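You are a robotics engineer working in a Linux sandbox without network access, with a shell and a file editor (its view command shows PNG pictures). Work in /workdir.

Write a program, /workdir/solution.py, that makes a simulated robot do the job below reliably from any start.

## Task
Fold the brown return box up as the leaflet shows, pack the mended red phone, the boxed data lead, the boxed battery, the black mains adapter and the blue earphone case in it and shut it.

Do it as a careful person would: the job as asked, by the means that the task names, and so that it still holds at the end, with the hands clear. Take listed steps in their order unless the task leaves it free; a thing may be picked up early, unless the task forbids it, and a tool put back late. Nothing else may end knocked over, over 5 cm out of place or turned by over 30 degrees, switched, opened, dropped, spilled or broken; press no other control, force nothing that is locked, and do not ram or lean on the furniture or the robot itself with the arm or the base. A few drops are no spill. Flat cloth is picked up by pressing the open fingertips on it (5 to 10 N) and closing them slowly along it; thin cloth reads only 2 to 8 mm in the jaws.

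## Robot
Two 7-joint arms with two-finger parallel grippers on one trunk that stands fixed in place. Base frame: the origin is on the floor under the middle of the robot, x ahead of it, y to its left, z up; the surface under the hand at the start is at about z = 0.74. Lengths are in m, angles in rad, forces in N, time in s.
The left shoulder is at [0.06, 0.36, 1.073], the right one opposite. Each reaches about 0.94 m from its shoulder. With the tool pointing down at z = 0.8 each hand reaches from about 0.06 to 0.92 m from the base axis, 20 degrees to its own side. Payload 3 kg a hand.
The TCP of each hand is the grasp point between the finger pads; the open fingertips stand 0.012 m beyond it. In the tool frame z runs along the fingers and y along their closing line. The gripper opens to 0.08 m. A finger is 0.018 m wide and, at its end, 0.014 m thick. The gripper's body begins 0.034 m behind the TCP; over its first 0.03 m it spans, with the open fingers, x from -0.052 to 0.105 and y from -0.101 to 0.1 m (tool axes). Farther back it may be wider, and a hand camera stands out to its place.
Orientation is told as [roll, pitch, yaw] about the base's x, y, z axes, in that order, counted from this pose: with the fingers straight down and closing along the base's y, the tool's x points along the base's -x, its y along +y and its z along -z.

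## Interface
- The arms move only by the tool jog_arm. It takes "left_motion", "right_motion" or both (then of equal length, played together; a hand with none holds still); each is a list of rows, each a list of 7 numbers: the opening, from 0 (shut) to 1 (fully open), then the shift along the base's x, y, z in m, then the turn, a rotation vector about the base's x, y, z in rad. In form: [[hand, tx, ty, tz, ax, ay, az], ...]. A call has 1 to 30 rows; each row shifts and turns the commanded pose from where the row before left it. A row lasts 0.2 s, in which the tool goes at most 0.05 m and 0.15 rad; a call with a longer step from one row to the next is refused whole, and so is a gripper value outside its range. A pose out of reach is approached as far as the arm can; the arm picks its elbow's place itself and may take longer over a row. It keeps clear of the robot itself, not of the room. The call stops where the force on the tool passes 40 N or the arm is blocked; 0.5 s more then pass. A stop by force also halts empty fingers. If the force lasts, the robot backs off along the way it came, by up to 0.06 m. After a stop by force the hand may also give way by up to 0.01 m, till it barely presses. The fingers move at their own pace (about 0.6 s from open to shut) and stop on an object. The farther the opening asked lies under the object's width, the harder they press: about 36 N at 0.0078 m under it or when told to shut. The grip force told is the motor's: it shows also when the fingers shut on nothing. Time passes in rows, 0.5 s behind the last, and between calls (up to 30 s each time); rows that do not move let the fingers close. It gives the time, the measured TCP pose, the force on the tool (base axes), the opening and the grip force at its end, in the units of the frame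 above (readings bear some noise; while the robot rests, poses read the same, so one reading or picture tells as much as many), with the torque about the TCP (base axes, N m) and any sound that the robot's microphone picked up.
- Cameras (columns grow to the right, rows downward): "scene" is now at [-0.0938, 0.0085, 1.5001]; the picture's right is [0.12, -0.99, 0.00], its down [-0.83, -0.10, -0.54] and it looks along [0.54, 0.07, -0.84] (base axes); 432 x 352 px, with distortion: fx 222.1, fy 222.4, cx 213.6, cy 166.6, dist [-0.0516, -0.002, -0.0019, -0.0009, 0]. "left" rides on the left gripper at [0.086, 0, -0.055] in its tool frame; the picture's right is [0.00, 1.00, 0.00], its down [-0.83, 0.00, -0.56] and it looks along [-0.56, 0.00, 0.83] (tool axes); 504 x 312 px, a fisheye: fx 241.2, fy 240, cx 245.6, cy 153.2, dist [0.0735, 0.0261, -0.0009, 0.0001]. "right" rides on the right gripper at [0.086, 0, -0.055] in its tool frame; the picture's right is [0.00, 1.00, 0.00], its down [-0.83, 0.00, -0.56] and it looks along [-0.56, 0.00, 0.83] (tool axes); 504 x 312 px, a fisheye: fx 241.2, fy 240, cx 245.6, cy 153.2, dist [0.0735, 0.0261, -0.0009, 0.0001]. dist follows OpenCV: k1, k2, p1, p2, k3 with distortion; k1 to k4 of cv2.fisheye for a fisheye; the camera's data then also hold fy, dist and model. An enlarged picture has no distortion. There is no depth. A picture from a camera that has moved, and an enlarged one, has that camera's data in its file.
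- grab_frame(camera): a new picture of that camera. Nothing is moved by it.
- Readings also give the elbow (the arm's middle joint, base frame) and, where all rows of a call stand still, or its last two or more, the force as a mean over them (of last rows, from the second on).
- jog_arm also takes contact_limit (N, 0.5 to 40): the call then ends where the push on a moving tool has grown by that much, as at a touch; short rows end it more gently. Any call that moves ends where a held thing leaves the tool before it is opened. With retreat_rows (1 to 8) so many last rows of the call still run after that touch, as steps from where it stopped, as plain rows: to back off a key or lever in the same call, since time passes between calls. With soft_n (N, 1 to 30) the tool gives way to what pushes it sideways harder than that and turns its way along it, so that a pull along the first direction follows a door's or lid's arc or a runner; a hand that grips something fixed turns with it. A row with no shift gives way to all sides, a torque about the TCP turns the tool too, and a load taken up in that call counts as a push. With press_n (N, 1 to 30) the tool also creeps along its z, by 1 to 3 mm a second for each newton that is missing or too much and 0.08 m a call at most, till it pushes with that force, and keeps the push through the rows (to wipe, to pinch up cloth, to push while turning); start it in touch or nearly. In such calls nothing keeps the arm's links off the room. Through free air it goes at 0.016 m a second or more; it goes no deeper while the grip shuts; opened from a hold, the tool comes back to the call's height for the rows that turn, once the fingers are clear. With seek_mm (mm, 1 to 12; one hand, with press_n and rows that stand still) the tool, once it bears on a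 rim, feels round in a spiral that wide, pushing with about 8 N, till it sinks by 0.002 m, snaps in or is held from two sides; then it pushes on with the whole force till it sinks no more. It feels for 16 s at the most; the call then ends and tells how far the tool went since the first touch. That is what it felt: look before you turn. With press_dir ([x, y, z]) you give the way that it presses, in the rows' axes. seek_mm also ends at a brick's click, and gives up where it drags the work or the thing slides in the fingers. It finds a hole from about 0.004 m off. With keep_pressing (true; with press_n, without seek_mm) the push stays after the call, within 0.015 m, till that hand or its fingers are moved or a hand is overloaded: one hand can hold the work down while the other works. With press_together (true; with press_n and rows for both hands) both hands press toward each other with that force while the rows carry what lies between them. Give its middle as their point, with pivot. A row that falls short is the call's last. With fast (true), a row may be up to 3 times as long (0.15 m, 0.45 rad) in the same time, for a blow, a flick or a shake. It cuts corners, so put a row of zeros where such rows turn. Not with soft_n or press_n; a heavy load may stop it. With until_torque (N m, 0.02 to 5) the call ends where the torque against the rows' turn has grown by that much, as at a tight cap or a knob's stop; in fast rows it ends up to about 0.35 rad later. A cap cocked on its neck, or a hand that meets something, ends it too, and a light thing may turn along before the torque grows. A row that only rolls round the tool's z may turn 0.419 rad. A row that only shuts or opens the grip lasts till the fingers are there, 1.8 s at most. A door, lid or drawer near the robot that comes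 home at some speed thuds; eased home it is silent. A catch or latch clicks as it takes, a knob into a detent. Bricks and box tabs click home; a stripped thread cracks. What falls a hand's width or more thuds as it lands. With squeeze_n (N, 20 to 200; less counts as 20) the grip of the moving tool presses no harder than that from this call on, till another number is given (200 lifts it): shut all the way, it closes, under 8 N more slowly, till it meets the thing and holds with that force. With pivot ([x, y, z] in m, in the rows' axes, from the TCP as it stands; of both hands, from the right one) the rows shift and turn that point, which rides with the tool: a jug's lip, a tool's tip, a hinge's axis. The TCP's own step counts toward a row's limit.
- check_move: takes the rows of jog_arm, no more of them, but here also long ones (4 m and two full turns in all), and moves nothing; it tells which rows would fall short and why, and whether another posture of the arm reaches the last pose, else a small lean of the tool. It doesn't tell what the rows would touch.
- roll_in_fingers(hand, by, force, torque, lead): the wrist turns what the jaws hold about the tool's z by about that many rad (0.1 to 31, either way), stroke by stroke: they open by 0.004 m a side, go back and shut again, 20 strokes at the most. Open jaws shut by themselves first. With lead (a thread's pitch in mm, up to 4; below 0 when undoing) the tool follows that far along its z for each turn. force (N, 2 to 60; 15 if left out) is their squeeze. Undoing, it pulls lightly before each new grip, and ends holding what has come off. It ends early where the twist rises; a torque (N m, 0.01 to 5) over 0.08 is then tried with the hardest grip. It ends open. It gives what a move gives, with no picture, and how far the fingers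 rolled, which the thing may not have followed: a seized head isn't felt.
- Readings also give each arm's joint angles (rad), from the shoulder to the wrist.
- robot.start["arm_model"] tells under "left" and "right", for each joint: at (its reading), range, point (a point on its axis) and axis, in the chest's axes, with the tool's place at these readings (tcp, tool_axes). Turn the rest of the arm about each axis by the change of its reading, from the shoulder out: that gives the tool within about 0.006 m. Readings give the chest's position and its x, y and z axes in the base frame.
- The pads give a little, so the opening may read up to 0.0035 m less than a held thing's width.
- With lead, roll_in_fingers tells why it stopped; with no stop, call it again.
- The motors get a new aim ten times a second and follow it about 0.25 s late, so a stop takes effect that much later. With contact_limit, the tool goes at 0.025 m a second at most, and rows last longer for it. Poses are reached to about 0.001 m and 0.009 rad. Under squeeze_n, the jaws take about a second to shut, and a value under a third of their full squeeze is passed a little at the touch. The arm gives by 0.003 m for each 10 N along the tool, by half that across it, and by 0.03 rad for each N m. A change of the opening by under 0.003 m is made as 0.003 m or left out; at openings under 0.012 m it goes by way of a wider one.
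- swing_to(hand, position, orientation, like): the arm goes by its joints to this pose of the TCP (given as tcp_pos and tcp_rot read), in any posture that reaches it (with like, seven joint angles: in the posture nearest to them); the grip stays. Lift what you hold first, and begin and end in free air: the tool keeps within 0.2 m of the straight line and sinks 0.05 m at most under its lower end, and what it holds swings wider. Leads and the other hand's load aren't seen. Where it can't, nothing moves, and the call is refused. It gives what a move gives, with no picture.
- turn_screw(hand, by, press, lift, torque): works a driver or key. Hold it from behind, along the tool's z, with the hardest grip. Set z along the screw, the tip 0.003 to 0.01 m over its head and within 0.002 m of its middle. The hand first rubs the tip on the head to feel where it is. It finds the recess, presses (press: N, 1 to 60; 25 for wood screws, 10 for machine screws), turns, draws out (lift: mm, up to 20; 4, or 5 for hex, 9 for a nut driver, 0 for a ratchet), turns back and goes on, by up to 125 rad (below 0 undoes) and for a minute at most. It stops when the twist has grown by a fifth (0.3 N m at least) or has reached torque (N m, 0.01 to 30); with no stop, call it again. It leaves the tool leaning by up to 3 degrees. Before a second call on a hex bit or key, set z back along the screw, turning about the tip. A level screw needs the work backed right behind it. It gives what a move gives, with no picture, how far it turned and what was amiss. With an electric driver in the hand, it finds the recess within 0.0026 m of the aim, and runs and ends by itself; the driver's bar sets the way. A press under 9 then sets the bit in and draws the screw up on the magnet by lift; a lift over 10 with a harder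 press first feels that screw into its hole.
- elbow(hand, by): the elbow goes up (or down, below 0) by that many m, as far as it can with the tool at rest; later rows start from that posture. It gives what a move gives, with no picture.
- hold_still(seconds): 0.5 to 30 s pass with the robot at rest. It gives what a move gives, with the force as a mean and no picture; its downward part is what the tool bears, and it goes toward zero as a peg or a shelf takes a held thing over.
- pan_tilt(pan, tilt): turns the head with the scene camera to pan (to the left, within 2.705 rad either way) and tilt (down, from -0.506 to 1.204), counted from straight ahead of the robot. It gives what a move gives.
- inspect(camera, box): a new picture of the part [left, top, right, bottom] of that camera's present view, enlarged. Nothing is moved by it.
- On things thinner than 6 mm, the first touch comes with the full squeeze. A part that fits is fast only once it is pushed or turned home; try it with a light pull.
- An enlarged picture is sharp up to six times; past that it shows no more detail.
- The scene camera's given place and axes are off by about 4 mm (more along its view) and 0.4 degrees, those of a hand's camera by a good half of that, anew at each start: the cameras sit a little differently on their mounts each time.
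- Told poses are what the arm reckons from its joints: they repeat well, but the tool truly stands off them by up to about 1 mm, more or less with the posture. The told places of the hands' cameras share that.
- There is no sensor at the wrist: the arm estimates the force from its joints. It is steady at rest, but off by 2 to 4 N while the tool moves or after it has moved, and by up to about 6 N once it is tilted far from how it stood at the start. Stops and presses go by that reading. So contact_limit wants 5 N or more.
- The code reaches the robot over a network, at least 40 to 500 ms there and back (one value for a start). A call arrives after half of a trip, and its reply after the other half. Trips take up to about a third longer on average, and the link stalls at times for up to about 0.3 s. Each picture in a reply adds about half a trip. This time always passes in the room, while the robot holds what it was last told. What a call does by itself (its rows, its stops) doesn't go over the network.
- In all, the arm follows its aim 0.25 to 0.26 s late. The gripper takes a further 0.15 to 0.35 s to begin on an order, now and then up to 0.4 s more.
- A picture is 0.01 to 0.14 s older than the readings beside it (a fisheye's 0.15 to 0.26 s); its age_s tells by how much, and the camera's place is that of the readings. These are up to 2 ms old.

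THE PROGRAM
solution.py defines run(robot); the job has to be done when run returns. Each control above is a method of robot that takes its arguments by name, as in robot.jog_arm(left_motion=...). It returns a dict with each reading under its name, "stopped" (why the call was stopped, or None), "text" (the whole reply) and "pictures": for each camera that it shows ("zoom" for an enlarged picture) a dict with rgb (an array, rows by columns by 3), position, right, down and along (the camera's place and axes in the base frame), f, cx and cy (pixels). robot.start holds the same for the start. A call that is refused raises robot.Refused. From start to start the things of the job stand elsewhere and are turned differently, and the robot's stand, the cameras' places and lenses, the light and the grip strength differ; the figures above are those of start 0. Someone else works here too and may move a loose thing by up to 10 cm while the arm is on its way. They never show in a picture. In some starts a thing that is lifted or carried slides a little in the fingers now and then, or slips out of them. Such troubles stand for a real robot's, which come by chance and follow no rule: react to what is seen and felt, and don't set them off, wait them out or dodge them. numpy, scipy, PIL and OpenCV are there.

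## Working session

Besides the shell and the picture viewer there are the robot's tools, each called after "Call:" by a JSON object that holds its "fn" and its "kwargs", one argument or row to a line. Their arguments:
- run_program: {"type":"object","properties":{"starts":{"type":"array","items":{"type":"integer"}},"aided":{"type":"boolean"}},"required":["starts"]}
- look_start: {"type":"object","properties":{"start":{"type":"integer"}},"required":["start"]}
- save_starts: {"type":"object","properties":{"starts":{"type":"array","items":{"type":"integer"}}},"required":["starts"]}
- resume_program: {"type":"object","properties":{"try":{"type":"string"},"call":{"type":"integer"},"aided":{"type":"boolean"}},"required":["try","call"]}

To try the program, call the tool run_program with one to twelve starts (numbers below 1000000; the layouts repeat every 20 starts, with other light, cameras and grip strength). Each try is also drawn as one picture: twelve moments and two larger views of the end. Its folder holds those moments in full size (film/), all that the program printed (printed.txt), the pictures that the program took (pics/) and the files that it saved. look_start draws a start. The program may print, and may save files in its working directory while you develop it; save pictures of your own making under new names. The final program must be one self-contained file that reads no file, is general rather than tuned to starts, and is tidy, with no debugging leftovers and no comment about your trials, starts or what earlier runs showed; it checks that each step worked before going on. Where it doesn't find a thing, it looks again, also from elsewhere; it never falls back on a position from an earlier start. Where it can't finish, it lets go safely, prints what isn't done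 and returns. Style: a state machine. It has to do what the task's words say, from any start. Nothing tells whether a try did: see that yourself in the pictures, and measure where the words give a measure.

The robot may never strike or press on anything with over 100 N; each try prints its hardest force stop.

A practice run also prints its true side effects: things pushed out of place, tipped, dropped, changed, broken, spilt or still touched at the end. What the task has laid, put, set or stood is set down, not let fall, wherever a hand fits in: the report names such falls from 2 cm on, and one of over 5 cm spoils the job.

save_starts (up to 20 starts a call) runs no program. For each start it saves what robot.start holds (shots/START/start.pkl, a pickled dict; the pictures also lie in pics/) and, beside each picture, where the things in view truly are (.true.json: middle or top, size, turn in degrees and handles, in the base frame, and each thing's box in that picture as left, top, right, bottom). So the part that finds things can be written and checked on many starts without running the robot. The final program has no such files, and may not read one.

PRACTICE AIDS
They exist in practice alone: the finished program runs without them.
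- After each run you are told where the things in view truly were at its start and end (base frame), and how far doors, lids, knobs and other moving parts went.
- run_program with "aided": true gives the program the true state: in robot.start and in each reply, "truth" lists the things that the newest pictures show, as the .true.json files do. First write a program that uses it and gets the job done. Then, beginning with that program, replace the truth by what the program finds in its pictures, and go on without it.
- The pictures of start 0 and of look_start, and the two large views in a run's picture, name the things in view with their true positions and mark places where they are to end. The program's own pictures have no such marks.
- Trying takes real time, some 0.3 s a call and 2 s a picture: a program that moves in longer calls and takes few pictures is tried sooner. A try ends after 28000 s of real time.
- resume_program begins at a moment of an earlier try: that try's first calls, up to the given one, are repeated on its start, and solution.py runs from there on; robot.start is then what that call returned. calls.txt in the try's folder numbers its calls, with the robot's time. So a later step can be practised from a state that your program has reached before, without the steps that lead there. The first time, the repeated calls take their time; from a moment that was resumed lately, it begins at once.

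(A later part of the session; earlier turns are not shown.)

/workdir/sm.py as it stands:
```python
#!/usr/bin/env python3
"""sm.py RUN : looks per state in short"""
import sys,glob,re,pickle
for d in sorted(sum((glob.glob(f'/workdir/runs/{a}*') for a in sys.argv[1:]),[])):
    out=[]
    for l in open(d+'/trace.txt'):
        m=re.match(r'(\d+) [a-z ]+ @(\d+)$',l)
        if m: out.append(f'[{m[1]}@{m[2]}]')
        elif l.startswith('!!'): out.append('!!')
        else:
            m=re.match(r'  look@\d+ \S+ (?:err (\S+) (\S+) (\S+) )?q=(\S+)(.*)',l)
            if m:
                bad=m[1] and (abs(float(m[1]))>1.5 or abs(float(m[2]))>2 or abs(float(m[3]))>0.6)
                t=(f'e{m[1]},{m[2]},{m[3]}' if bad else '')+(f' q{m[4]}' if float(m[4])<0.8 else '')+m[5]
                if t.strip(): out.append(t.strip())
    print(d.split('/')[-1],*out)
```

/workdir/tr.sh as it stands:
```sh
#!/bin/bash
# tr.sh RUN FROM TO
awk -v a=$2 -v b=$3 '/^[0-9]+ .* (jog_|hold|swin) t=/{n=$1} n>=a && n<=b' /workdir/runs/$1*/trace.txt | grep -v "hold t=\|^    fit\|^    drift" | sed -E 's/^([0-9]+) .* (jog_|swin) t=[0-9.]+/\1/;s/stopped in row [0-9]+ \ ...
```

Call:
{"fn": "run_program", "kwargs": {
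  "starts": [2,3,4,5,6,7,9,10,11,12],
  "aided": true
}}

```text
start 2: the program ran to its end; ended at 1155 s after 626 calls; force stops 0; side effects: none; picture: runs/099_start2/film.png
truly, at the start (base frame, m): brown return box middle [0.523, 0.264, 0.741], turned -9.0 degrees; mended red phone middle [0.376, -0.093, 0.752], turned -90.0 degrees; brown return box inside top [0.523, 0.265, 0.743], turned -9.0 degrees; boxed data lead middle [0.451, -0.075, 0.752], turned -90.0 degrees; boxed battery middle [0.525, -0.113, 0.752], turned -90.0 degrees; black mains adapter middle [0.596, -0.069, 0.754], turned -90.0 degrees; blue earphone case middle [0.646, -0.131, 0.753], turned -90.0 degrees; brown return box left side middle [0.382, 0.287, 0.741], turned to 0.0 degrees (shut 90.0, open 0.0); brown return box front wall middle [0.503, 0.143, 0.741], turned to -0.0 degrees (shut 90.0, open 0.0); brown return box back wall middle [0.543, 0.384, 0.741], turned to -0.0 degrees (shut 90.0, open 0.0); brown return box left front ear middle [0.363, 0.171, 0.741], turned to -0.0 degrees (shut 90.0, open 0.0); brown return box left back ear middle [0.402, 0.403, 0.741], turned to 0.0 degrees (shut 90.0, open 0.0); brown return box wall top middle [0.497, 0.11, 0.741], turned to -0.0 degrees (shut 90.0, open 0.0); white charging lead middle [0.617, -0.21, 0.742]; grey goods tray middle [0.508, -0.093, 0.744], turned -90.0 degrees; brown return box inner wall middle [0.491, 0.077, 0.741], turned to -0.0 degrees (shut 90.0, open 0.0)
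truly, at the end (base frame, m): brown return box middle [0.515, 0.087, 0.741], turned 0.0 degrees; mended red phone middle [0.471, 0.051, 0.751], turned -1.0 degrees; brown return box inside top [0.515, 0.089, 0.743], turned 0.0 degrees; boxed data lead middle [0.569, 0.053, 0.751], turned -179.0 degrees; boxed battery middle [0.451, 0.126, 0.751], turned 1.0 degrees; black mains adapter middle [0.517, 0.126, 0.753], turned -178.0 degrees; blue earphone case middle [0.592, 0.129, 0.752], turned -179.0 degrees; white charging lead middle [0.617, -0.458, 0.742]; black charging lead middle [0.617, -0.334, 0.742]; small flat plug middle [0.716, -0.432, 0.744], turned -90.0 degrees; wide plug middle [0.717, -0.484, 0.744], turned -90.0 degrees; wide plug middle [0.717, -0.36, 0.744], turned -90.0 degrees; white charging lead middle [0.617, -0.21, 0.742]; wide plug middle [0.717, -0.556, 0.744], turned -90.0 degrees; round pin plug middle [0.72, -0.308, 0.744], turned -90.0 degrees; wide plug middle [0.717, -0.236, 0.744], turned -90.0 degrees
truly, parts that move: brown return box left side turns from 90 (shut) to 0 (open) degrees: 0 at the start, 0 to 146.1 on the way, 91.2 at the end; brown return box front wall turns from 90 (shut) to 0 (open) degrees: -0 at the start, -0 to 90.4 on the way, 89.6 at the end; brown return box back wall turns from 90 (shut) to 0 (open) degrees: -0 at the start, -0.9 to 90.4 on the way, 87.9 at the end; brown return box left front ear turns from 90 (shut) to 0 (open) degrees: -0 at the start, -27.1 to 172 on the way, 89.6 at the end; brown return box left back ear turns from 90 (shut) to 0 (open) degrees: 0 at the start, -27.1 to 172 on the way, 89.7 at the end; brown return box wall top turns from 90 (shut) to 0 (open) degrees: -0 at the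 start, -1.3 to 97.2 on the way, 81.7 at the end; brown return box inner wall turns from 90 (shut) to 0 (open) degrees: -0 at the start, -0.9 to 108.5 on the way, 97.6 at the end; brown return box left lid wing turns from 90 (shut) to 0 (open) degrees: 0 at the start, 0 to 168.1 on the way, 91.4 at the end
end state 19/19 calls 626 clock 1154.3 real 1534

start 3: the program ran to its end; ended at 735 s after 352 calls; force stops 0; side effects: none; picture: runs/099_start3/film.png
truly, at the start (base frame, m): brown return box middle [0.499, 0.213, 0.741], turned -8.0 degrees; mended red phone middle [0.406, -0.09, 0.752], turned -89.0 degrees; brown return box inside top [0.499, 0.215, 0.743], turned -8.0 degrees; boxed data lead middle [0.481, -0.071, 0.752], turned -89.0 degrees; boxed battery middle [0.555, -0.108, 0.752], turned -89.0 degrees; black mains adapter middle [0.626, -0.063, 0.754], turned -89.0 degrees; blue earphone case middle [0.677, -0.124, 0.753], turned -89.0 degrees; grey goods tray middle [0.538, -0.088, 0.744], turned -89.0 degrees; white charging lead middle [0.667, -0.21, 0.742]; brown return box back wall middle [0.516, 0.334, 0.741], turned to -0.0 degrees (shut 90.0, open 0.0); brown return box right side middle [0.639, 0.193, 0.741], turned to 0.0 degrees (shut 90.0, open 0.0); brown return box front wall middle [0.481, 0.092, 0.741], turned to -0.0 degrees (shut 90.0, open 0.0); brown return box right back ear middle [0.656, 0.31, 0.741], turned to 0.0 degrees (shut 90.0, open 0.0); brown return box left side middle [0.358, 0.234, 0.741], turned to -0.0 degrees (shut 90.0, open 0.0); brown return box wall top middle [0.476, 0.059, 0.741], turned to -0.0 degrees (shut 90.0, open 0.0); black charging lead middle [0.667, -0.334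, 0.742]
truly, at the end (base frame, m): brown return box middle [0.478, 0.094, 0.741], turned 0.0 degrees; mended red phone middle [0.406, -0.09, 0.752], turned -89.0 degrees; brown return box inside top [0.478, 0.096, 0.743], turned 0.0 degrees; boxed data lead middle [0.481, -0.071, 0.752], turned -89.0 degrees; boxed battery middle [0.555, -0.108, 0.752], turned -89.0 degrees; black mains adapter middle [0.626, -0.063, 0.754], turned -89.0 degrees; blue earphone case middle [0.677, -0.124, 0.753], turned -89.0 degrees; brown return box left lid wing middle [0.345, 0.323, 0.803], turned to 0.0 degrees (shut 90.0, open 0.0); brown return box lid middle [0.476, 0.321, 0.802], turned to 6.3 degrees (shut 90.0, open 0.0); brown return box left back ear middle [0.396, 0.183, 0.771], turned to 88.1 degrees (shut 90.0, open 0.0); brown return box back wall middle [0.477, 0.215, 0.752], turned to 20.3 degrees (shut 90.0, open 0.0); brown return box lid flap middle [0.476, 0.411, 0.863], turned to 33.4 degrees (shut 90.0, open 0.0); brown return box right lid wing middle [0.607, 0.325, 0.803], turned to 0.2 degrees (shut 90.0, open 0.0); brown return box right back ear middle [0.56, 0.181, 0.772], turned to 94.1 degrees (shut 90.0, open 0.0); brown return box left side middle [0.367, 0.093, 0.772], turned to 91.3 degrees (shut 90.0, open 0.0); brown return box right side middle [0.59, 0.095, 0.772], turned to 89.5 degrees (shut 90.0, open 0.0)
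truly, parts that move: brown return box back wall turns from 90 (shut) to 0 (open) degrees: -0 at the start, -0.8 to 27.9 on the way, 20.3 at the end; brown return box right side turns from 90 (shut) to 0 (open) degrees: 0 at the start, 0 to 147.3 on the way, 89.5 at the end; brown return box front wall turns from 90 (shut) to 0 (open) degrees: -0 at the start, -0 to 90.4 on the way, 89.6 at the end; brown return box right back ear turns from 90 (shut) to 0 (open) degrees: 0 at the start, -29.3 to 171.8 on the way, 94.1 at the end; brown return box left side turns from 90 (shut) to 0 (open) degrees: -0 at the start, -0 to 147 on the way, 91.3 at the end; brown return box wall top turns from 90 (shut) to 0 (open) degrees: -0 at the start, -1.4 to 95.4 on the way, 80 at the end; brown return box left lid wing turns from 90 (shut) to 0 (open) degrees: 0 at the start, 0 to 0 on the way, 0 at the end; brown return box lid flap turns from 90 (shut) to 0 (open) degrees: 0 at the start, 0 to 70.3 on the way, 33.4 at the end
!! 9 fold the far wing @339: a hand fell short of its aim
!! 9 fold the far wing @340: a hand fell short of its aim
!! 9 fold the far wing @350: a hand fell short of its aim
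!! 9 fold the far wing @351: a hand fell short of its aim
   q [-0.045, 0.288, 0.028, 2.026, -0.009, 0.831, -1.567] [0.843, 0.908, 0.368, 1.454, -0.853, 0.815, -1.499]
   {'l': 6.3, 'lbe': 88.1, 'bw': 20.3, 'lf': 33.4, 'rbe': 94.1, 'ls': 91.3, 'rs': 89.5}
end state 9/19 calls 352 clock 735.1 real 1042

start 4: the program ran to its end; ended at 1095 s after 616 calls; force stops 0; side effects: none; picture: runs/099_start4/film.png
truly, at the start (base frame, m): brown return box middle [0.491, 0.185, 0.741], turned 3.0 degrees; mended red phone middle [0.376, -0.143, 0.752], turned -90.0 degrees; brown return box inside top [0.49, 0.187, 0.743], turned 3.0 degrees; boxed data lead middle [0.451, -0.125, 0.752], turned -90.0 degrees; boxed battery middle [0.525, -0.163, 0.752], turned -90.0 degrees; black mains adapter middle [0.596, -0.119, 0.754], turned -90.0 degrees; blue earphone case middle [0.646, -0.181, 0.753], turned -90.0 degrees; brown return box right side middle [0.632, 0.193, 0.741], turned to 0.0 degrees (shut 90.0, open 0.0); white charging lead middle [0.617, -0.26, 0.742]; black charging lead middle [0.617, -0.384, 0.742]; brown return box right front ear middle [0.639, 0.076, 0.741], turned to -0.0 degrees (shut 90.0, open 0.0); brown return box right back ear middle [0.626, 0.311, 0.741], turned to 0.0 degrees (shut 90.0, open 0.0); brown return box front wall middle [0.498, 0.063, 0.741], turned to -0.0 degrees (shut 90.0, open 0.0); grey goods tray middle [0.508, -0.143, 0.744], turned -90.0 degrees; box leaflet middle [0.819, 0.099, 0.873], turned -92.0 degrees; brown return box back wall middle [0.484, 0.307, 0.741], turned to -0.0 degrees (shut 90.0, open 0.0)
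truly, at the end (base frame, m): brown return box middle [0.516, 0.038, 0.741], turned 1.0 degrees; mended red phone middle [0.472, 0.001, 0.751], turned 1.0 degrees; brown return box inside top [0.516, 0.04, 0.743], turned 1.0 degrees; boxed data lead middle [0.572, 0.001, 0.751], turned -179.0 degrees; boxed battery middle [0.451, 0.077, 0.751], turned 1.0 degrees; black mains adapter middle [0.517, 0.077, 0.753], turned -179.0 degrees; blue earphone case middle [0.592, 0.08, 0.752], turned -179.0 degrees; black charging lead middle [0.617, -0.384, 0.742]; white charging lead middle [0.617, -0.508, 0.742]; white charging lead middle [0.617, -0.26, 0.742]; wide plug middle [0.717, -0.41, 0.744], turned -90.0 degrees; small flat plug middle [0.716, -0.482, 0.744], turned -90.0 degrees; round pin plug middle [0.72, -0.358, 0.744], turned -90.0 degrees; wide plug middle [0.717, -0.534, 0.744], turned -90.0 degrees; grey goods tray middle [0.508, -0.143, 0.744], turned -90.0 degrees; wide plug middle [0.717, -0.286, 0.744], turned -90.0 degrees
truly, parts that move: brown return box right side turns from 90 (shut) to 0 (open) degrees: 0 at the start, 0 to 148.1 on the way, 88.8 at the end; brown return box right front ear turns from 90 (shut) to 0 (open) degrees: -0 at the start, -32.9 to 172 on the way, 89.6 at the end; brown return box right back ear turns from 90 (shut) to 0 (open) degrees: 0 at the start, -32.8 to 170.6 on the way, 90 at the end; brown return box front wall turns from 90 (shut) to 0 (open) degrees: -0 at the start, -0 to 90.4 on the way, 89.6 at the end; brown return box back wall turns from 90 (shut) to 0 (open) degrees: -0 at the start, -0.4 to 90.4 on the way, 87.9 at the end; brown return box lid flap turns from 90 (shut) to 0 (open) degrees: 0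 at the start, 0 to 124.5 on the way, 88.1 at the end; brown return box lid turns from 90 (shut) to 0 (open) degrees: 0 at the start, -0.1 to 91.7 on the way, 91.7 at the end; brown return box left lid wing turns from 90 (shut) to 0 (open) degrees: 0 at the start, 0 to 166.7 on the way, 90.2 at the end
end state 19/19 calls 616 clock 1094.4 real 1441

start 5: the program ran to its end; ended at 1342 s after 631 calls; force stops 0; side effects: none; picture: runs/099_start5/film.png
truly, at the start (base frame, m): brown return box middle [0.454, 0.137, 0.741], turned -8.0 degrees; mended red phone middle [0.326, -0.193, 0.752], turned -90.0 degrees; brown return box inside top [0.455, 0.138, 0.743], turned -8.0 degrees; boxed data lead middle [0.401, -0.175, 0.752], turned -90.0 degrees; boxed battery middle [0.475, -0.213, 0.752], turned -90.0 degrees; black mains adapter middle [0.546, -0.169, 0.754], turned -90.0 degrees; blue earphone case middle [0.596, -0.231, 0.753], turned -90.0 degrees; grey goods tray middle [0.458, -0.193, 0.744], turned -90.0 degrees; brown return box right side middle [0.595, 0.117, 0.741], turned to 0.0 degrees (shut 90.0, open 0.0); brown return box back wall middle [0.471, 0.258, 0.741], turned to -0.0 degrees (shut 90.0, open 0.0); white charging lead middle [0.567, -0.31, 0.742]; brown return box right back ear middle [0.611, 0.234, 0.741], turned to 0.0 degrees (shut 90.0, open 0.0); brown return box front wall middle [0.438, 0.015, 0.741], turned to -0.0 degrees (shut 90.0, open 0.0); brown return box right front ear middle [0.579, 0.001, 0.741], turned to -0.0 degrees (shut 90.0, open 0.0); brown return box wall top middle [0.433, -0.018, 0.741], turned to -0.0 degrees (shut 90.0, open 0.0); brown return box left side middle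 [0.314, 0.156, 0.741], turned to 0.0 degrees (shut 90.0, open 0.0)
truly, at the end (base frame, m): brown return box middle [0.498, -0.011, 0.741], turned 0.0 degrees; mended red phone middle [0.453, -0.049, 0.751], turned 0.0 degrees; brown return box inside top [0.498, -0.01, 0.743], turned 0.0 degrees; boxed data lead middle [0.552, -0.047, 0.751], turned -179.0 degrees; boxed battery middle [0.435, 0.027, 0.751], turned -1.0 degrees; black mains adapter middle [0.499, 0.028, 0.753], turned -180.0 degrees; blue earphone case middle [0.575, 0.03, 0.752], turned -179.0 degrees; black charging lead middle [0.567, -0.434, 0.742]; white charging lead middle [0.568, -0.558, 0.742]; white charging lead middle [0.567, -0.31, 0.742]; wide plug middle [0.667, -0.46, 0.744], turned -90.0 degrees; round pin plug middle [0.67, -0.408, 0.744], turned -90.0 degrees; small flat plug middle [0.666, -0.532, 0.744], turned -90.0 degrees; wide plug middle [0.667, -0.336, 0.744], turned -90.0 degrees; grey goods tray middle [0.458, -0.193, 0.744], turned -90.0 degrees; wide plug middle [0.667, -0.584, 0.744], turned -90.0 degrees
truly, parts that move: brown return box right side turns from 90 (shut) to 0 (open) degrees: 0 at the start, 0 to 147.2 on the way, 88.8 at the end; brown return box back wall turns from 90 (shut) to 0 (open) degrees: -0 at the start, -0.7 to 90.4 on the way, 88 at the end; brown return box right back ear turns from 90 (shut) to 0 (open) degrees: 0 at the start, -28.6 to 172 on the way, 90.4 at the end; brown return box front wall turns from 90 (shut) to 0 (open) degrees: -0 at the start, -0 to 90.4 on the way, 89.6 at the end; brown return box right front ear turns from 90 (shut) to 0 (open) degrees: -0 at the start, -28.7 to 170.5 on the way, 89.6 at the end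; brown return box wall top turns from 90 (shut) to 0 (open) degrees: -0 at the start, -1.1 to 97.3 on the way, 79.4 at the end; brown return box left side turns from 90 (shut) to 0 (open) degrees: 0 at the start, 0 to 147.1 on the way, 91.2 at the end; brown return box lid flap turns from 90 (shut) to 0 (open) degrees: -0 at the start, -0 to 127.8 on the way, 88 at the end
end state 19/19 calls 631 clock 1340.7 real 1726

start 6: the program ran to its end; ended at 1189 s after 616 calls; force stops 0; side effects: none; picture: runs/099_start6/film.png
truly, at the start (base frame, m): brown return box middle [0.516, 0.126, 0.741], turned -18.0 degrees; mended red phone middle [0.376, -0.193, 0.752], turned -90.0 degrees; brown return box inside top [0.517, 0.128, 0.743], turned -18.0 degrees; boxed data lead middle [0.451, -0.175, 0.752], turned -90.0 degrees; boxed battery middle [0.525, -0.213, 0.752], turned -90.0 degrees; black mains adapter middle [0.596, -0.169, 0.754], turned -90.0 degrees; blue earphone case middle [0.646, -0.231, 0.753], turned -90.0 degrees; black charging lead middle [0.617, -0.434, 0.742]; white charging lead middle [0.617, -0.31, 0.742]; grey goods tray middle [0.508, -0.193, 0.744], turned -90.0 degrees; white charging lead middle [0.617, -0.558, 0.742]; round pin plug middle [0.72, -0.408, 0.744], turned -90.0 degrees; wide plug middle [0.717, -0.336, 0.744], turned -90.0 degrees; brown return box back wall middle [0.553, 0.243, 0.741], turned to -0.0 degrees (shut 90.0, open 0.0); wide plug middle [0.717, -0.46, 0.744], turned -90.0 degrees; small flat plug middle [0.716, -0.284, 0.744], turned -90.0 degrees
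truly, at the end (base frame, m): brown return box middle [0.515, -0.007, 0.741], turned 1.0 degrees; mended red phone middle [0.471, -0.043, 0.751], turned 0.0 degrees; brown return box inside top [0.515, -0.005, 0.743], turned 1.0 degrees; boxed data lead middle [0.57, -0.042, 0.751], turned -179.0 degrees; boxed battery middle [0.451, 0.033, 0.751], turned 0.0 degrees; black mains adapter middle [0.514, 0.033, 0.753], turned -179.0 degrees; blue earphone case middle [0.589, 0.036, 0.752], turned -179.0 degrees; black charging lead middle [0.617, -0.434, 0.742]; white charging lead middle [0.617, -0.558, 0.742]; white charging lead middle [0.617, -0.31, 0.742]; grey goods tray middle [0.508, -0.193, 0.744], turned -90.0 degrees; wide plug middle [0.717, -0.46, 0.744], turned -90.0 degrees; round pin plug middle [0.72, -0.408, 0.744], turned -90.0 degrees; small flat plug middle [0.716, -0.532, 0.744], turned -90.0 degrees; wide plug middle [0.717, -0.336, 0.744], turned -90.0 degrees; wide plug middle [0.717, -0.584, 0.744], turned -90.0 degrees
truly, parts that move: brown return box back wall turns from 90 (shut) to 0 (open) degrees: -0 at the start, -0.9 to 90.4 on the way, 87.9 at the end; brown return box left lid wing turns from 90 (shut) to 0 (open) degrees: 0 at the start, 0 to 168.2 on the way, 92.4 at the end; brown return box lid flap turns from 90 (shut) to 0 (open) degrees: 0 at the start, 0 to 123.5 on the way, 87.9 at the end; brown return box lid turns from 90 (shut) to 0 (open) degrees: 0 at the start, -0.1 to 91.9 on the way, 91.9 at the end; brown return box left back ear turns from 90 (shut) to 0 (open) degrees: 0 at the start, -33.8 to 172 on the way, 89.5 at the end; brown return box left side turns from 90 (shut) to 0 (open) degrees: 0 at the start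, 0 to 148.3 on the way, 91.1 at the end; brown return box right back ear turns from 90 (shut) to 0 (open) degrees: 0 at the start, -27.9 to 172 on the way, 90.1 at the end; brown return box right side turns from 90 (shut) to 0 (open) degrees: 0 at the start, 0 to 146.9 on the way, 90.3 at the end
end state 19/19 calls 616 clock 1188.6 real 1580

start 7: the program ran to its end; ended at 678 s after 330 calls; force stops 0; side effects: none; picture: runs/099_start7/film.png
truly, at the start (base frame, m): brown return box middle [0.582, 0.201, 0.741], turned 33.0 degrees; mended red phone middle [0.476, -0.143, 0.752], turned -90.0 degrees; brown return box inside top [0.581, 0.203, 0.743], turned 33.0 degrees; boxed data lead middle [0.551, -0.125, 0.752], turned -90.0 degrees; boxed battery middle [0.625, -0.163, 0.752], turned -90.0 degrees; black mains adapter middle [0.696, -0.119, 0.754], turned -90.0 degrees; blue earphone case middle [0.746, -0.181, 0.753], turned -90.0 degrees; brown return box right side middle [0.702, 0.278, 0.741], turned to -0.0 degrees (shut 90.0, open 0.0); brown return box front wall middle [0.649, 0.098, 0.741], turned to -0.0 degrees (shut 90.0, open 0.0); brown return box right front ear middle [0.765, 0.179, 0.741], turned to -0.0 degrees (shut 90.0, open 0.0); brown return box wall top middle [0.667, 0.07, 0.741], turned to -0.0 degrees (shut 90.0, open 0.0); brown return box back wall middle [0.516, 0.304, 0.741], turned to -0.0 degrees (shut 90.0, open 0.0); brown return box right back ear middle [0.638, 0.377, 0.741], turned to 0.0 degrees (shut 90.0, open 0.0); brown return box inner wall middle [0.685, 0.042, 0.741], turned to -0.0 degrees (shut 90.0, open 0.0); brown return box left side middle [0.463, 0.124, 0.741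], turned to 0.0 degrees (shut 90.0, open 0.0); brown return box left front ear middle [0.527, 0.025, 0.741], turned to -0.0 degrees (shut 90.0, open 0.0)
truly, at the end (base frame, m): brown return box middle [0.523, 0.04, 0.741], turned 1.0 degrees; mended red phone middle [0.476, -0.143, 0.752], turned -90.0 degrees; brown return box inside top [0.523, 0.042, 0.743], turned 1.0 degrees; boxed data lead middle [0.551, -0.125, 0.752], turned -90.0 degrees; boxed battery middle [0.625, -0.163, 0.752], turned -90.0 degrees; black mains adapter middle [0.696, -0.119, 0.754], turned -90.0 degrees; blue earphone case middle [0.746, -0.181, 0.753], turned -90.0 degrees; brown return box left lid wing middle [0.389, 0.268, 0.804], turned to 0.1 degrees (shut 90.0, open 0.0); brown return box lid middle [0.52, 0.266, 0.802], turned to 7.8 degrees (shut 90.0, open 0.0); brown return box left back ear middle [0.44, 0.127, 0.771], turned to 90.7 degrees (shut 90.0, open 0.0); brown return box back wall middle [0.521, 0.161, 0.752], turned to 19.7 degrees (shut 90.0, open 0.0); brown return box lid flap middle [0.519, 0.356, 0.864], turned to 31.5 degrees (shut 90.0, open 0.0); brown return box right lid wing middle [0.651, 0.271, 0.804], turned to 0.0 degrees (shut 90.0, open 0.0); brown return box right back ear middle [0.604, 0.13, 0.772], turned to 88.1 degrees (shut 90.0, open 0.0); brown return box left side middle [0.412, 0.039, 0.772], turned to 91.3 degrees (shut 90.0, open 0.0); brown return box right side middle [0.634, 0.042, 0.772], turned to 89.6 degrees (shut 90.0, open 0.0)
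truly, parts that move: brown return box right side turns from 90 (shut) to 0 (open) degrees: -0 at the start, -0 to 147 on the way, 89.6 at the end; brown return box front wall turns from 90 (shut) to 0 (open) degrees: -0 at the start, -0 to 90.4 on the way, 89.6 at the end; brown return box right front ear turns from 90 (shut) to 0 (open) degrees: -0 at the start, -27.9 to 172 on the way, 89.6 at the end; brown return box wall top turns from 90 (shut) to 0 (open) degrees: -0 at the start, -1.3 to 98 on the way, 82.7 at the end; brown return box back wall turns from 90 (shut) to 0 (open) degrees: -0 at the start, -0.6 to 30.2 on the way, 19.7 at the end; brown return box right back ear turns from 90 (shut) to 0 (open) degrees: 0 at the start, -27.9 to 170.3 on the way, 88.1 at the end; brown return box inner wall turns from 90 (shut) to 0 (open) degrees: -0 at the start, -0.9 to 110.1 on the way, 96.6 at the end; brown return box left side turns from 90 (shut) to 0 (open) degrees: 0 at the start, 0 to 147.8 on the way, 91.3 at the end
!! 9 fold the far wing @317: a hand fell short of its aim
!! 9 fold the far wing @318: a hand fell short of its aim
!! 9 fold the far wing @328: a hand fell short of its aim
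!! 9 fold the far wing @329: a hand fell short of its aim
   q [0.23, 0.415, -0.182, 1.836, 0.091, 0.899, -1.548] [0.754, 0.82, 0.326, 1.604, -0.852, 0.714, -1.55]
   {'l': 7.8, 'lbe': 90.7, 'bw': 19.7, 'lf': 31.5, 'rbe': 88.1, 'ls': 91.3, 'rs': 89.6}
end state 9/19 calls 330 clock 677.4 real 983

start 9: the program ran to its end; ended at 722 s after 344 calls; force stops 0; side effects: none; picture: runs/099_start9/film.png
truly, at the start (base frame, m): brown return box middle [0.426, 0.219, 0.741], turned -9.0 degrees; mended red phone middle [0.326, -0.093, 0.752], turned -90.0 degrees; brown return box inside top [0.427, 0.22, 0.743], turned -9.0 degrees; boxed data lead middle [0.401, -0.075, 0.752], turned -90.0 degrees; boxed battery middle [0.475, -0.113, 0.752], turned -90.0 degrees; black mains adapter middle [0.546, -0.069, 0.754], turned -90.0 degrees; blue earphone case middle [0.596, -0.131, 0.753], turned -90.0 degrees; box leaflet middle [0.774, 0.215, 0.873], turned -86.0 degrees; white charging lead middle [0.567, -0.21, 0.742]; black charging lead middle [0.567, -0.334, 0.742]; wide plug middle [0.667, -0.236, 0.744], turned -90.0 degrees; brown return box right back ear middle [0.586, 0.311, 0.741], turned to 0.0 degrees (shut 90.0, open 0.0); round pin plug middle [0.67, -0.308, 0.744], turned -90.0 degrees; brown return box right side middle [0.567, 0.195, 0.741], turned to 0.0 degrees (shut 90.0, open 0.0); small flat plug middle [0.666, -0.184, 0.744], turned -90.0 degrees; wide plug middle [0.667, -0.36, 0.744], turned -90.0 degrees
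truly, at the end (base frame, m): brown return box middle [0.395, 0.091, 0.741], turned 0.0 degrees; mended red phone middle [0.326, -0.093, 0.752], turned -90.0 degrees; brown return box inside top [0.395, 0.092, 0.743], turned 0.0 degrees; boxed data lead middle [0.401, -0.075, 0.752], turned -90.0 degrees; boxed battery middle [0.475, -0.113, 0.752], turned -90.0 degrees; black mains adapter middle [0.546, -0.069, 0.754], turned -90.0 degrees; blue earphone case middle [0.596, -0.131, 0.753], turned -90.0 degrees; brown return box left lid wing middle [0.264, 0.32, 0.804], turned to 0.0 degrees (shut 90.0, open 0.0); brown return box lid middle [0.395, 0.317, 0.802], turned to 7.1 degrees (shut 90.0, open 0.0); brown return box left back ear middle [0.314, 0.178, 0.771], turned to 91.7 degrees (shut 90.0, open 0.0); brown return box back wall middle [0.395, 0.211, 0.752], turned to 20.1 degrees (shut 90.0, open 0.0); brown return box lid flap middle [0.395, 0.407, 0.864], turned to 31.6 degrees (shut 90.0, open 0.0); brown return box right lid wing middle [0.526, 0.32, 0.804], turned to 0.1 degrees (shut 90.0, open 0.0); brown return box right back ear middle [0.478, 0.178, 0.772], turned to 92.0 degrees (shut 90.0, open 0.0); brown return box left side middle [0.285, 0.09, 0.772], turned to 91.3 degrees (shut 90.0, open 0.0); box leaflet middle [0.774, 0.215, 0.873], turned -86.0 degrees
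truly, parts that move: brown return box right back ear turns from 90 (shut) to 0 (open) degrees: 0 at the start, -33.3 to 172 on the way, 92 at the end; brown return box right side turns from 90 (shut) to 0 (open) degrees: 0 at the start, 0 to 148.2 on the way, 89.8 at the end; brown return box lid flap turns from 90 (shut) to 0 (open) degrees: 0 at the start, 0 to 70.4 on the way, 31.6 at the end; brown return box lid turns from 90 (shut) to 0 (open) degrees: 0 at the start, 0 to 37.4 on the way, 7.1 at the end; brown return box left lid wing turns from 90 (shut) to 0 (open) degrees: 0 at the start, 0 to 0 on the way, 0 at the end; brown return box right lid wing turns from 90 (shut) to 0 (open) degrees: 0 at the start, 0 to 0.1 on the way, 0.1 at the end; brown return box back wall turns from 90 (shut) to 0 (open) degrees: -0 at the start, -0.5 to 29.7 on the way, 20.1 at the end; brown return box left back ear turns from 90 (shut) to 0 (open) degrees: 0 at the start, -27.9 to 172 on the way, 91.7 at the end
!! 9 fold the far wing @331: a hand fell short of its aim
!! 9 fold the far wing @332: a hand fell short of its aim
!! 9 fold the far wing @342: a hand fell short of its aim
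!! 9 fold the far wing @343: a hand fell short of its aim
   q [-0.019, 0.08, 0.009, 2.323, -0.002, 0.733, -1.571] [0.929, 0.812, 0.361, 1.613, -0.86, 0.801, -1.346]
   {'l': 7.1, 'lbe': 91.7, 'bw': 20.1, 'lf': 31.6, 'rbe': 92.0, 'ls': 91.3}
end state 9/19 calls 344 clock 722.2 real 1009

start 10: the program ran to its end; ended at 729 s after 342 calls; force stops 0; side effects: none; picture: runs/099_start10/film.png
truly, at the start (base frame, m): brown return box middle [0.543, 0.169, 0.741], turned 6.0 degrees; mended red phone middle [0.426, -0.143, 0.752], turned -90.0 degrees; brown return box inside top [0.543, 0.171, 0.743], turned 6.0 degrees; boxed data lead middle [0.501, -0.125, 0.752], turned -90.0 degrees; boxed battery middle [0.575, -0.163, 0.752], turned -90.0 degrees; black mains adapter middle [0.646, -0.119, 0.754], turned -90.0 degrees; blue earphone case middle [0.696, -0.181, 0.753], turned -90.0 degrees; white charging lead middle [0.667, -0.26, 0.742]; grey goods tray middle [0.558, -0.143, 0.744], turned -90.0 degrees; black charging lead middle [0.667, -0.384, 0.742]; small flat plug middle [0.766, -0.234, 0.744], turned -90.0 degrees; wide plug middle [0.767, -0.286, 0.744], turned -90.0 degrees; brown return box right side middle [0.684, 0.183, 0.741], turned to 0.0 degrees (shut 90.0, open 0.0); brown return box front wall middle [0.555, 0.047, 0.741], turned to -0.0 degrees (shut 90.0, open 0.0); round pin plug middle [0.77, -0.358, 0.744], turned -90.0 degrees; brown return box right front ear middle [0.696, 0.066, 0.741], turned to -0.0 degrees (shut 90.0, open 0.0)
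truly, at the end (base frame, m): brown return box middle [0.487, 0.038, 0.741], turned 0.0 degrees; mended red phone middle [0.426, -0.143, 0.752], turned -90.0 degrees; brown return box inside top [0.487, 0.04, 0.743], turned 0.0 degrees; boxed data lead middle [0.501, -0.125, 0.752], turned -90.0 degrees; boxed battery middle [0.575, -0.163, 0.752], turned -90.0 degrees; black mains adapter middle [0.646, -0.119, 0.754], turned -90.0 degrees; blue earphone case middle [0.696, -0.181, 0.753], turned -90.0 degrees; brown return box left lid wing middle [0.357, 0.269, 0.803], turned to 0.1 degrees (shut 90.0, open 0.0); brown return box lid middle [0.488, 0.265, 0.801], turned to 7.2 degrees (shut 90.0, open 0.0); brown return box left back ear middle [0.406, 0.128, 0.771], turned to 87.4 degrees (shut 90.0, open 0.0); brown return box back wall middle [0.487, 0.159, 0.752], turned to 19.7 degrees (shut 90.0, open 0.0); brown return box lid flap middle [0.488, 0.356, 0.862], turned to 30.7 degrees (shut 90.0, open 0.0); brown return box right lid wing middle [0.619, 0.268, 0.803], turned to 0.1 degrees (shut 90.0, open 0.0); brown return box right back ear middle [0.57, 0.125, 0.772], turned to 93.3 degrees (shut 90.0, open 0.0); brown return box left side middle [0.376, 0.039, 0.772], turned to 91.3 degrees (shut 90.0, open 0.0); box leaflet middle [0.85, 0.182, 0.873], turned -90.0 degrees
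truly, parts that move: brown return box right side turns from 90 (shut) to 0 (open) degrees: 0 at the start, 0 to 146.9 on the way, 89.7 at the end; brown return box front wall turns from 90 (shut) to 0 (open) degrees: -0 at the start, -0 to 90.4 on the way, 89.6 at the end; brown return box right front ear turns from 90 (shut) to 0 (open) degrees: -0 at the start, -27.9 to 172 on the way, 89.6 at the end; brown return box lid flap turns from 90 (shut) to 0 (open) degrees: 0 at the start, 0 to 69.7 on the way, 30.7 at the end; brown return box left lid wing turns from 90 (shut) to 0 (open) degrees: 0 at the start, 0 to 0.1 on the way, 0.1 at the end; brown return box lid turns from 90 (shut) to 0 (open) degrees: 0 at the start, 0 to 39.4 on the way, 7.2 at the end; brown return box right lid wing turns from 90 (shut) to 0 (open) degrees: 0 at the start, 0 to 0.1 on the way, 0.1 at the end; brown return box left back ear turns from 90 (shut) to 0 (open) degrees: 0 at the start, -42.3 to 171.1 on the way, 87.4 at the end
!! 9 fold the far wing @329: a hand fell short of its aim
!! 9 fold the far wing @330: a hand fell short of its aim
!! 9 fold the far wing @340: a hand fell short of its aim
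!! 9 fold the far wing @341: a hand fell short of its aim
   q [-0.176, 0.335, 0.269, 1.967, -0.115, 0.857, -1.41] [1.115, 0.735, -0.059, 1.721, -0.497, 0.569, -1.665]
   {'l': 7.2, 'lbe': 87.4, 'bw': 19.7, 'lf': 30.7, 'rbe': 93.3, 'ls': 91.3}
end state 9/19 calls 342 clock 728.4 real 1030

start 11: the program ran to its end; ended at 1169 s after 622 calls; force stops 0; side effects: none; picture: runs/099_start11/film.png
truly, at the start (base frame, m): brown return box middle [0.518, 0.129, 0.741], turned 5.0 degrees; mended red phone middle [0.426, -0.193, 0.752], turned -90.0 degrees; brown return box inside top [0.518, 0.13, 0.743], turned 5.0 degrees; boxed data lead middle [0.501, -0.175, 0.752], turned -90.0 degrees; boxed battery middle [0.575, -0.213, 0.752], turned -90.0 degrees; black mains adapter middle [0.646, -0.169, 0.754], turned -90.0 degrees; blue earphone case middle [0.696, -0.231, 0.753], turned -90.0 degrees; grey goods tray middle [0.558, -0.193, 0.744], turned -90.0 degrees; white charging lead middle [0.667, -0.31, 0.742]; brown return box right side middle [0.66, 0.14, 0.741], turned to 0.0 degrees (shut 90.0, open 0.0); brown return box inner wall middle [0.533, -0.06, 0.741], turned to -0.0 degrees (shut 90.0, open 0.0); brown return box right front ear middle [0.669, 0.023, 0.741], turned to -0.0 degrees (shut 90.0, open 0.0); brown return box right back ear middle [0.65, 0.257, 0.741], turned to 0.0 degrees (shut 90.0, open 0.0); black charging lead middle [0.667, -0.434, 0.742]; brown return box wall top middle [0.531, -0.027, 0.741], turned to -0.0 degrees (shut 90.0, open 0.0); brown return box front wall middle [0.528, 0.007, 0.741], turned to -0.0 degrees (shut 90.0, open 0.0)
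truly, at the end (base frame, m): brown return box middle [0.515, -0.008, 0.741], turned 0.0 degrees; mended red phone middle [0.473, -0.043, 0.751], turned 0.0 degrees; brown return box inside top [0.515, -0.007, 0.743], turned 0.0 degrees; boxed data lead middle [0.572, -0.045, 0.751], turned -180.0 degrees; boxed battery middle [0.452, 0.033, 0.751], turned 0.0 degrees; black mains adapter middle [0.517, 0.032, 0.753], turned -179.0 degrees; blue earphone case middle [0.592, 0.034, 0.752], turned -179.0 degrees; black charging lead middle [0.667, -0.434, 0.742]; white charging lead middle [0.668, -0.558, 0.742]; white charging lead middle [0.667, -0.31, 0.742]; grey goods tray middle [0.558, -0.193, 0.744], turned -90.0 degrees; brown return box wall top middle [0.516, -0.097, 0.803], turned to 80.7 degrees (shut 90.0, open 0.0); wide plug middle [0.767, -0.46, 0.744], turned -90.0 degrees; round pin plug middle [0.77, -0.408, 0.744], turned -90.0 degrees; brown return box left front ear middle [0.435, -0.097, 0.771], turned to 89.6 degrees (shut 90.0, open 0.0); brown return box front wall middle [0.516, -0.1, 0.772], turned to 89.6 degrees (shut 90.0, open 0.0)
truly, parts that move: brown return box right side turns from 90 (shut) to 0 (open) degrees: 0 at the start, 0 to 146.9 on the way, 88.8 at the end; brown return box inner wall turns from 90 (shut) to 0 (open) degrees: -0 at the start, -0.9 to 110.1 on the way, 98.5 at the end; brown return box right front ear turns from 90 (shut) to 0 (open) degrees: -0 at the start, -27.9 to 170.1 on the way, 89.6 at the end; brown return box right back ear turns from 90 (shut) to 0 (open) degrees: 0 at the start, -27.9 to 172 on the way, 90.1 at the end; brown return box wall top turns from 90 (shut) to 0 (open) degrees: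 -0 at the start, -1.3 to 97.2 on the way, 80.7 at the end; brown return box front wall turns from 90 (shut) to 0 (open) degrees: -0 at the start, -0 to 90.4 on the way, 89.6 at the end; brown return box lid flap turns from 90 (shut) to 0 (open) degrees: 0 at the start, 0 to 125.4 on the way, 87.7 at the end; brown return box left lid wing turns from 90 (shut) to 0 (open) degrees: 0 at the start, 0 to 166.8 on the way, 91.4 at the end
end state 19/19 calls 622 clock 1168.2 real 1573

start 12: the program ran to its end; ended at 1212 s after 636 calls; force stops 0; side effects: none; picture: runs/099_start12/film.png
truly, at the start (base frame, m): brown return box middle [0.453, 0.174, 0.741], turned -17.0 degrees; mended red phone middle [0.369, -0.143, 0.752], turned -90.0 degrees; brown return box inside top [0.454, 0.176, 0.743], turned -17.0 degrees; boxed data lead middle [0.444, -0.125, 0.752], turned -90.0 degrees; boxed battery middle [0.518, -0.164, 0.752], turned -90.0 degrees; black mains adapter middle [0.589, -0.12, 0.754], turned -90.0 degrees; blue earphone case middle [0.639, -0.182, 0.753], turned -90.0 degrees; brown return box back wall middle [0.489, 0.291, 0.741], turned to -0.0 degrees (shut 90.0, open 0.0); grey goods tray middle [0.501, -0.144, 0.744], turned -90.0 degrees; brown return box right side middle [0.59, 0.133, 0.741], turned to 0.0 degrees (shut 90.0, open 0.0); brown return box right back ear middle [0.624, 0.246, 0.741], turned to 0.0 degrees (shut 90.0, open 0.0); white charging lead middle [0.617, -0.26, 0.742]; brown return box front wall middle [0.418, 0.057, 0.741], turned to -0.0 degrees (shut 90.0, open 0.0); brown return box left side middle [0.317, 0.216, 0.741], turned to 0.0 degrees (shut 90.0, open 0.0); brown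 return box left back ear middle [0.352, 0.328, 0.741], turned to 0.0 degrees (shut 90.0, open 0.0); brown return box right front ear middle [0.555, 0.021, 0.741], turned to -0.0 degrees (shut 90.0, open 0.0)
truly, at the end (base frame, m): brown return box middle [0.515, 0.037, 0.741], turned 0.0 degrees; mended red phone middle [0.471, 0.001, 0.751], turned 0.0 degrees; brown return box inside top [0.515, 0.039, 0.743], turned 0.0 degrees; boxed data lead middle [0.57, -0.001, 0.751], turned -180.0 degrees; boxed battery middle [0.452, 0.076, 0.751], turned 0.0 degrees; black mains adapter middle [0.52, 0.077, 0.753], turned 180.0 degrees; blue earphone case middle [0.592, 0.08, 0.752], turned 180.0 degrees; black charging lead middle [0.617, -0.384, 0.742]; white charging lead middle [0.617, -0.508, 0.742]; white charging lead middle [0.617, -0.26, 0.742]; wide plug middle [0.717, -0.41, 0.744], turned -90.0 degrees; small flat plug middle [0.716, -0.482, 0.744], turned -90.0 degrees; round pin plug middle [0.72, -0.358, 0.744], turned -90.0 degrees; wide plug middle [0.717, -0.534, 0.744], turned -90.0 degrees; grey goods tray middle [0.501, -0.144, 0.744], turned -90.0 degrees; wide plug middle [0.717, -0.286, 0.744], turned -90.0 degrees
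truly, parts that move: brown return box back wall turns from 90 (shut) to 0 (open) degrees: -0 at the start, -0.6 to 90.4 on the way, 87.9 at the end; brown return box right side turns from 90 (shut) to 0 (open) degrees: 0 at the start, 0 to 148.1 on the way, 88.9 at the end; brown return box right back ear turns from 90 (shut) to 0 (open) degrees: 0 at the start, -32.9 to 170.8 on the way, 90.1 at the end; brown return box front wall turns from 90 (shut) to 0 (open) degrees: -0 at the start, -0 to 90.4 on the way, 89.6 at the end; brown return box left side turns from 90 (shut) to 0 (open) degrees: 0 at the start, 0 to 147.3 on the way, 91.2 at the end; brown return box left back ear turns from 90 (shut) to 0 (open) degrees: 0 at the start, -29.3 to 172 on the way, 89.7 at the end; brown return box right front ear turns from 90 (shut) to 0 (open) degrees: -0 at the start, -33 to 172 on the way, 89.6 at the end; brown return box left lid wing turns from 90 (shut) to 0 (open) degrees: 0 at the start, 0 to 169.6 on the way, 93 at the end
end state 19/19 calls 636 clock 1211.7 real 1611
```

```bash
cd /workdir && for r in 099_start3:336:341 099_start7:314:319 099_start9:328:333 099_start10:326:331; do IFS=: read a b c <<<$r; echo == $a; ./tr.sh $a $b $c 260; done; ./sm.py 099 | cut -c1-420
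```

```text
== 099_start3
336 r[-69.6 201.5 27.7] F[2.4 2.5 9.7] w0.0
337 r[-69.4 203.3 24.5] F[3.9 5.8 20.3] w0.0
338 r[-69.3 204.3 23.1] F[4.4 7.8 24.3] w0.0
339 r[-69.5 205.5 22.1] F[4.6 9.5 25.9] w0.0
!! 9 fold the far wing @339: a hand fell short of its aim
340 r[-69.1 201.8 76.3] F[-0. -1.5 1.1] w0.0
!! 9 fold the far wing @340: a hand fell short of its aim
341 r[-69.3 201.5 146.2] F[-0. -0.7 2.3] w0.0
== 099_start7
314 r[-69.8 202.6 28.] F[1.4 1.6 8.8] w0.0
315 r[-70.2 203.4 24.7] F[3.4 4.5 19.1] w0.0
316 r[-69.7 204.4 22.6] F[4.4 5.6 22.6] w0.0
317 r[-69.8 206.7 21.3] F[4.9 7. 24.5] w0.0
!! 9 fold the far wing @317: a hand fell short of its aim
318 r[-69. 201.2 76.1] F[0.2 -0.9 -0.8] w0.0
!! 9 fold the far wing @318: a hand fell short of its aim
319 r[-69.4 201.3 146.7] F[0.9 -1.3 -0.5] w0.0
== 099_start9
328 r[-69.4 201.5 28.1] F[-1.5 3.7 11.7] w0.0
329 r[-68.9 203.3 24.4] F[3.2 7. 20.9] w0.0
330 r[-69. 204.5 22.5] F[3.3 8.5 24.7] w0.0
331 r[-69.2 205.7 21.1] F[2.5 9.9 26.5] w0.0
!! 9 fold the far wing @331: a hand fell short of its aim
332 r[-68.4 202.4 75.3] F[-1.3 0.6 0.8] w0.0
!! 9 fold the far wing @332: a hand fell short of its aim
333 r[-68.8 201.5 145.] F[-1.8 2.2 -1.] w0.0
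== 099_start10
326 r[-68.6 201.5 27.2] F[2.2 2.3 10.7] w0.0
327 r[-69.2 203.6 24.4] F[3.5 6.6 19.1] w0.0
328 r[-69.4 205.4 22.3] F[3.4 7.4 23.1] w0.0
329 r[-69.4 207.3 20.4] F[2.1 10.9 25.8] w0.0
!! 9 fold the far wing @329: a hand fell short of its aim
330 r[-68.9 201.5 74.8] F[-0.8 -1.1 -1.1] w0.0
!! 9 fold the far wing @330: a hand fell short of its aim
331 r[-68.7 201.6 144.8] F[0. 0.3 -1.1] w0.0
099_start10 [0@0] [1@25] [2@54] [3@95] [4@119] [5@143] lbe=90/90 [6@176] [7@200] [8@259] e1.7,-1.2,0.3 e0.7,-0.5,0.8 l=10/15 f=31/31 [9@311] l=12/14 !! !! l=8/7 !! !!
099_start11 [0@0] [1@24] [2@52] [3@91] [4@115] [5@138] lbe=92/93 [6@174] [7@200] [8@266] e0.4,-0.1,0.7 l=11/16 f=31/30 [9@318] l=13/16 l=9/6 [10@356] l=8/6 l=7/5 lw=86/92 [11@394] l=8/5 f=63/67 lw=86/92 [12@407] [13@444] [14@478] [15@510] [16@544] [17@591] [18@594] l=8/5 lw=86/92
099_start12 [0@0] [1@27] [2@55] [3@93] [4@119] [5@143] lbe=94/94 [6@178] [7@201] [8@262] l=9/11 f=33/33 [9@315] l=10/11 l=8/5 rw=88/91 [10@352] l=6/5 l=5/3 lw=92/94 [11@390] l=6/4 f=64/67 [12@403] [13@440] [14@474] [15@516] [16@559] [17@606] [18@609] l=7/4
099_start2 [0@0] e-1.6,-0.6,-0.0 [1@24] ls=89/87 [2@55] e-2.0,-0.2,-0.0 e-1.6,-0.1,0.0 [3@95] e-1.8,-0.2,0.0 rbe=91/93 [4@119] [5@142] lbe=92/94 [6@178] [7@201] [8@261] l=10/13 f=32/32 [9@313] l=11/12 l=7/5 rw=87/89 [10@351] l=7/6 e-0.4,-0.2,0.7 l=6/3 lw=90/92 [11@390] l=6/5 f=63/66 [12@403] [13@451] [14@485] [15@517] [16@550] [17@597] [18@600] l=7/5
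099_start3 [0@0] [1@24] ls=89/88 [2@53] q0.72 q0.69 [3@93] q0.69 rbe=92/95 [4@117] q0.70 [5@141] lbe=90/91 [6@176] [7@201] [8@269] l=9/10 f=32/34 [9@322] l=9/10 !! !! l=6/6 !! !!
099_start4 [0@0] [1@23] [2@56] [3@94] [4@118] [5@143] lbe=86/89 [6@177] [7@203] [8@262] e-0.4,-2.1,0.1 l=10/11 f=32/33 [9@313] l=10/11 l=7/5 rw=87/89 [10@353] l=6/5 l=6/5 lw=86/90 [11@391] l=6/4 f=61/66 [12@404] [13@442] [14@474] [15@505] [16@538] [17@585] [18@588] l=7/4
099_start5 [0@0] [1@26] [2@55] [3@94] [4@122] [5@146] e1.6,-0.4,-0.0 [6@181] [7@205] e2.0,-0.8,0.2 [8@266] e1.8,-1.2,0.3 f=33/34 [9@316] e2.2,-0.6,-0.0 [10@355] e1.6,-1.4,0.4 e1.5,-1.1,0.8 [11@394] f=66/69 [12@408] [13@455] [14@489] [15@521] [16@554] [17@601] [18@604] e1.6,-1.1,0.5 q0.78 q0.77
099_start6 [0@0] [1@25] [2@54] [3@95] [4@119] [5@143] [6@180] [7@205] [8@264] f=32/33 [9@315] [10@354] e0.5,0.5,0.7 lw=90/93 [11@393] f=63/66 [12@406] [13@444] [14@476] [15@507] [16@541] [17@586] [18@589]
099_start7 [0@0] [1@24] [2@52] [3@90] [4@114] [5@140] lbe=92/93 [6@175] [7@199] [8@259] l=10/14 f=32/32 [9@310] !! !! l=7/8 !! !!
099_start9 [0@0] [1@23] [2@52] [3@93] rbe=91/93 [4@118] [5@143] lbe=92/94 [6@179] [7@203] [8@263] l=10/14 f=33/32 [9@314] l=12/13 !! !! l=8/7 !! !!
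```

```bash
cd /workdir && sed -n 1,60p kin.py
```

```text
import numpy as np, pickle
from scipy.spatial.transform import Rotation as Rot
AM=pickle.load(open('/workdir/shots/0/start.pkl','rb'))['arm_model']
CH=np.array([0,0,1.0729])
def fk(h,q):
    m=AM[h]; R=np.eye(3); t=np.zeros(3); P=[];Ax=[]
    for p,a,d in zip(m['point'],m['axis'],np.array(q)-m['at']):
        p=np.array(p);a=np.array(a)/np.linalg.norm(a); P.append(R@p+t+CH); Ax.append(R@a)
        Q=Rot.from_rotvec(a*d).as_matrix(); t=R@(p-Q@p)+t; R=R@Q
    return R@m['tcp']+t+CH, R@np.array(m['tool_axes']).T, np.array(P), np.array(Ax)
def ik(h,p,R,q,it=60,pref=None):
    q=np.array(q,float); lo,hi=np.array(AM[h]['range']).T
    for i in range(it):
        x,Q,P,Ax=fk(h,q); e=np.r_[p-x,Rot.from_matrix(R@Q.T).as_rotvec()*0.3]
        J=np.r_[np.cross(Ax,x-P).T,Ax.T*0.3]; Ji=J.T@np.linalg.inv(J@J.T+1e-4*np.eye(6))
        d=Ji@e
        if pref is not None and i<it-15: d+=(np.eye(7)-Ji@J)@(pref-q)*0.2
        d*=min(1,0.3/np.abs(d).max()) if np.abs(d).max()>0 else 1
        q=np.clip(q+d,lo,hi)
    return q,np.linalg.norm(e)
```

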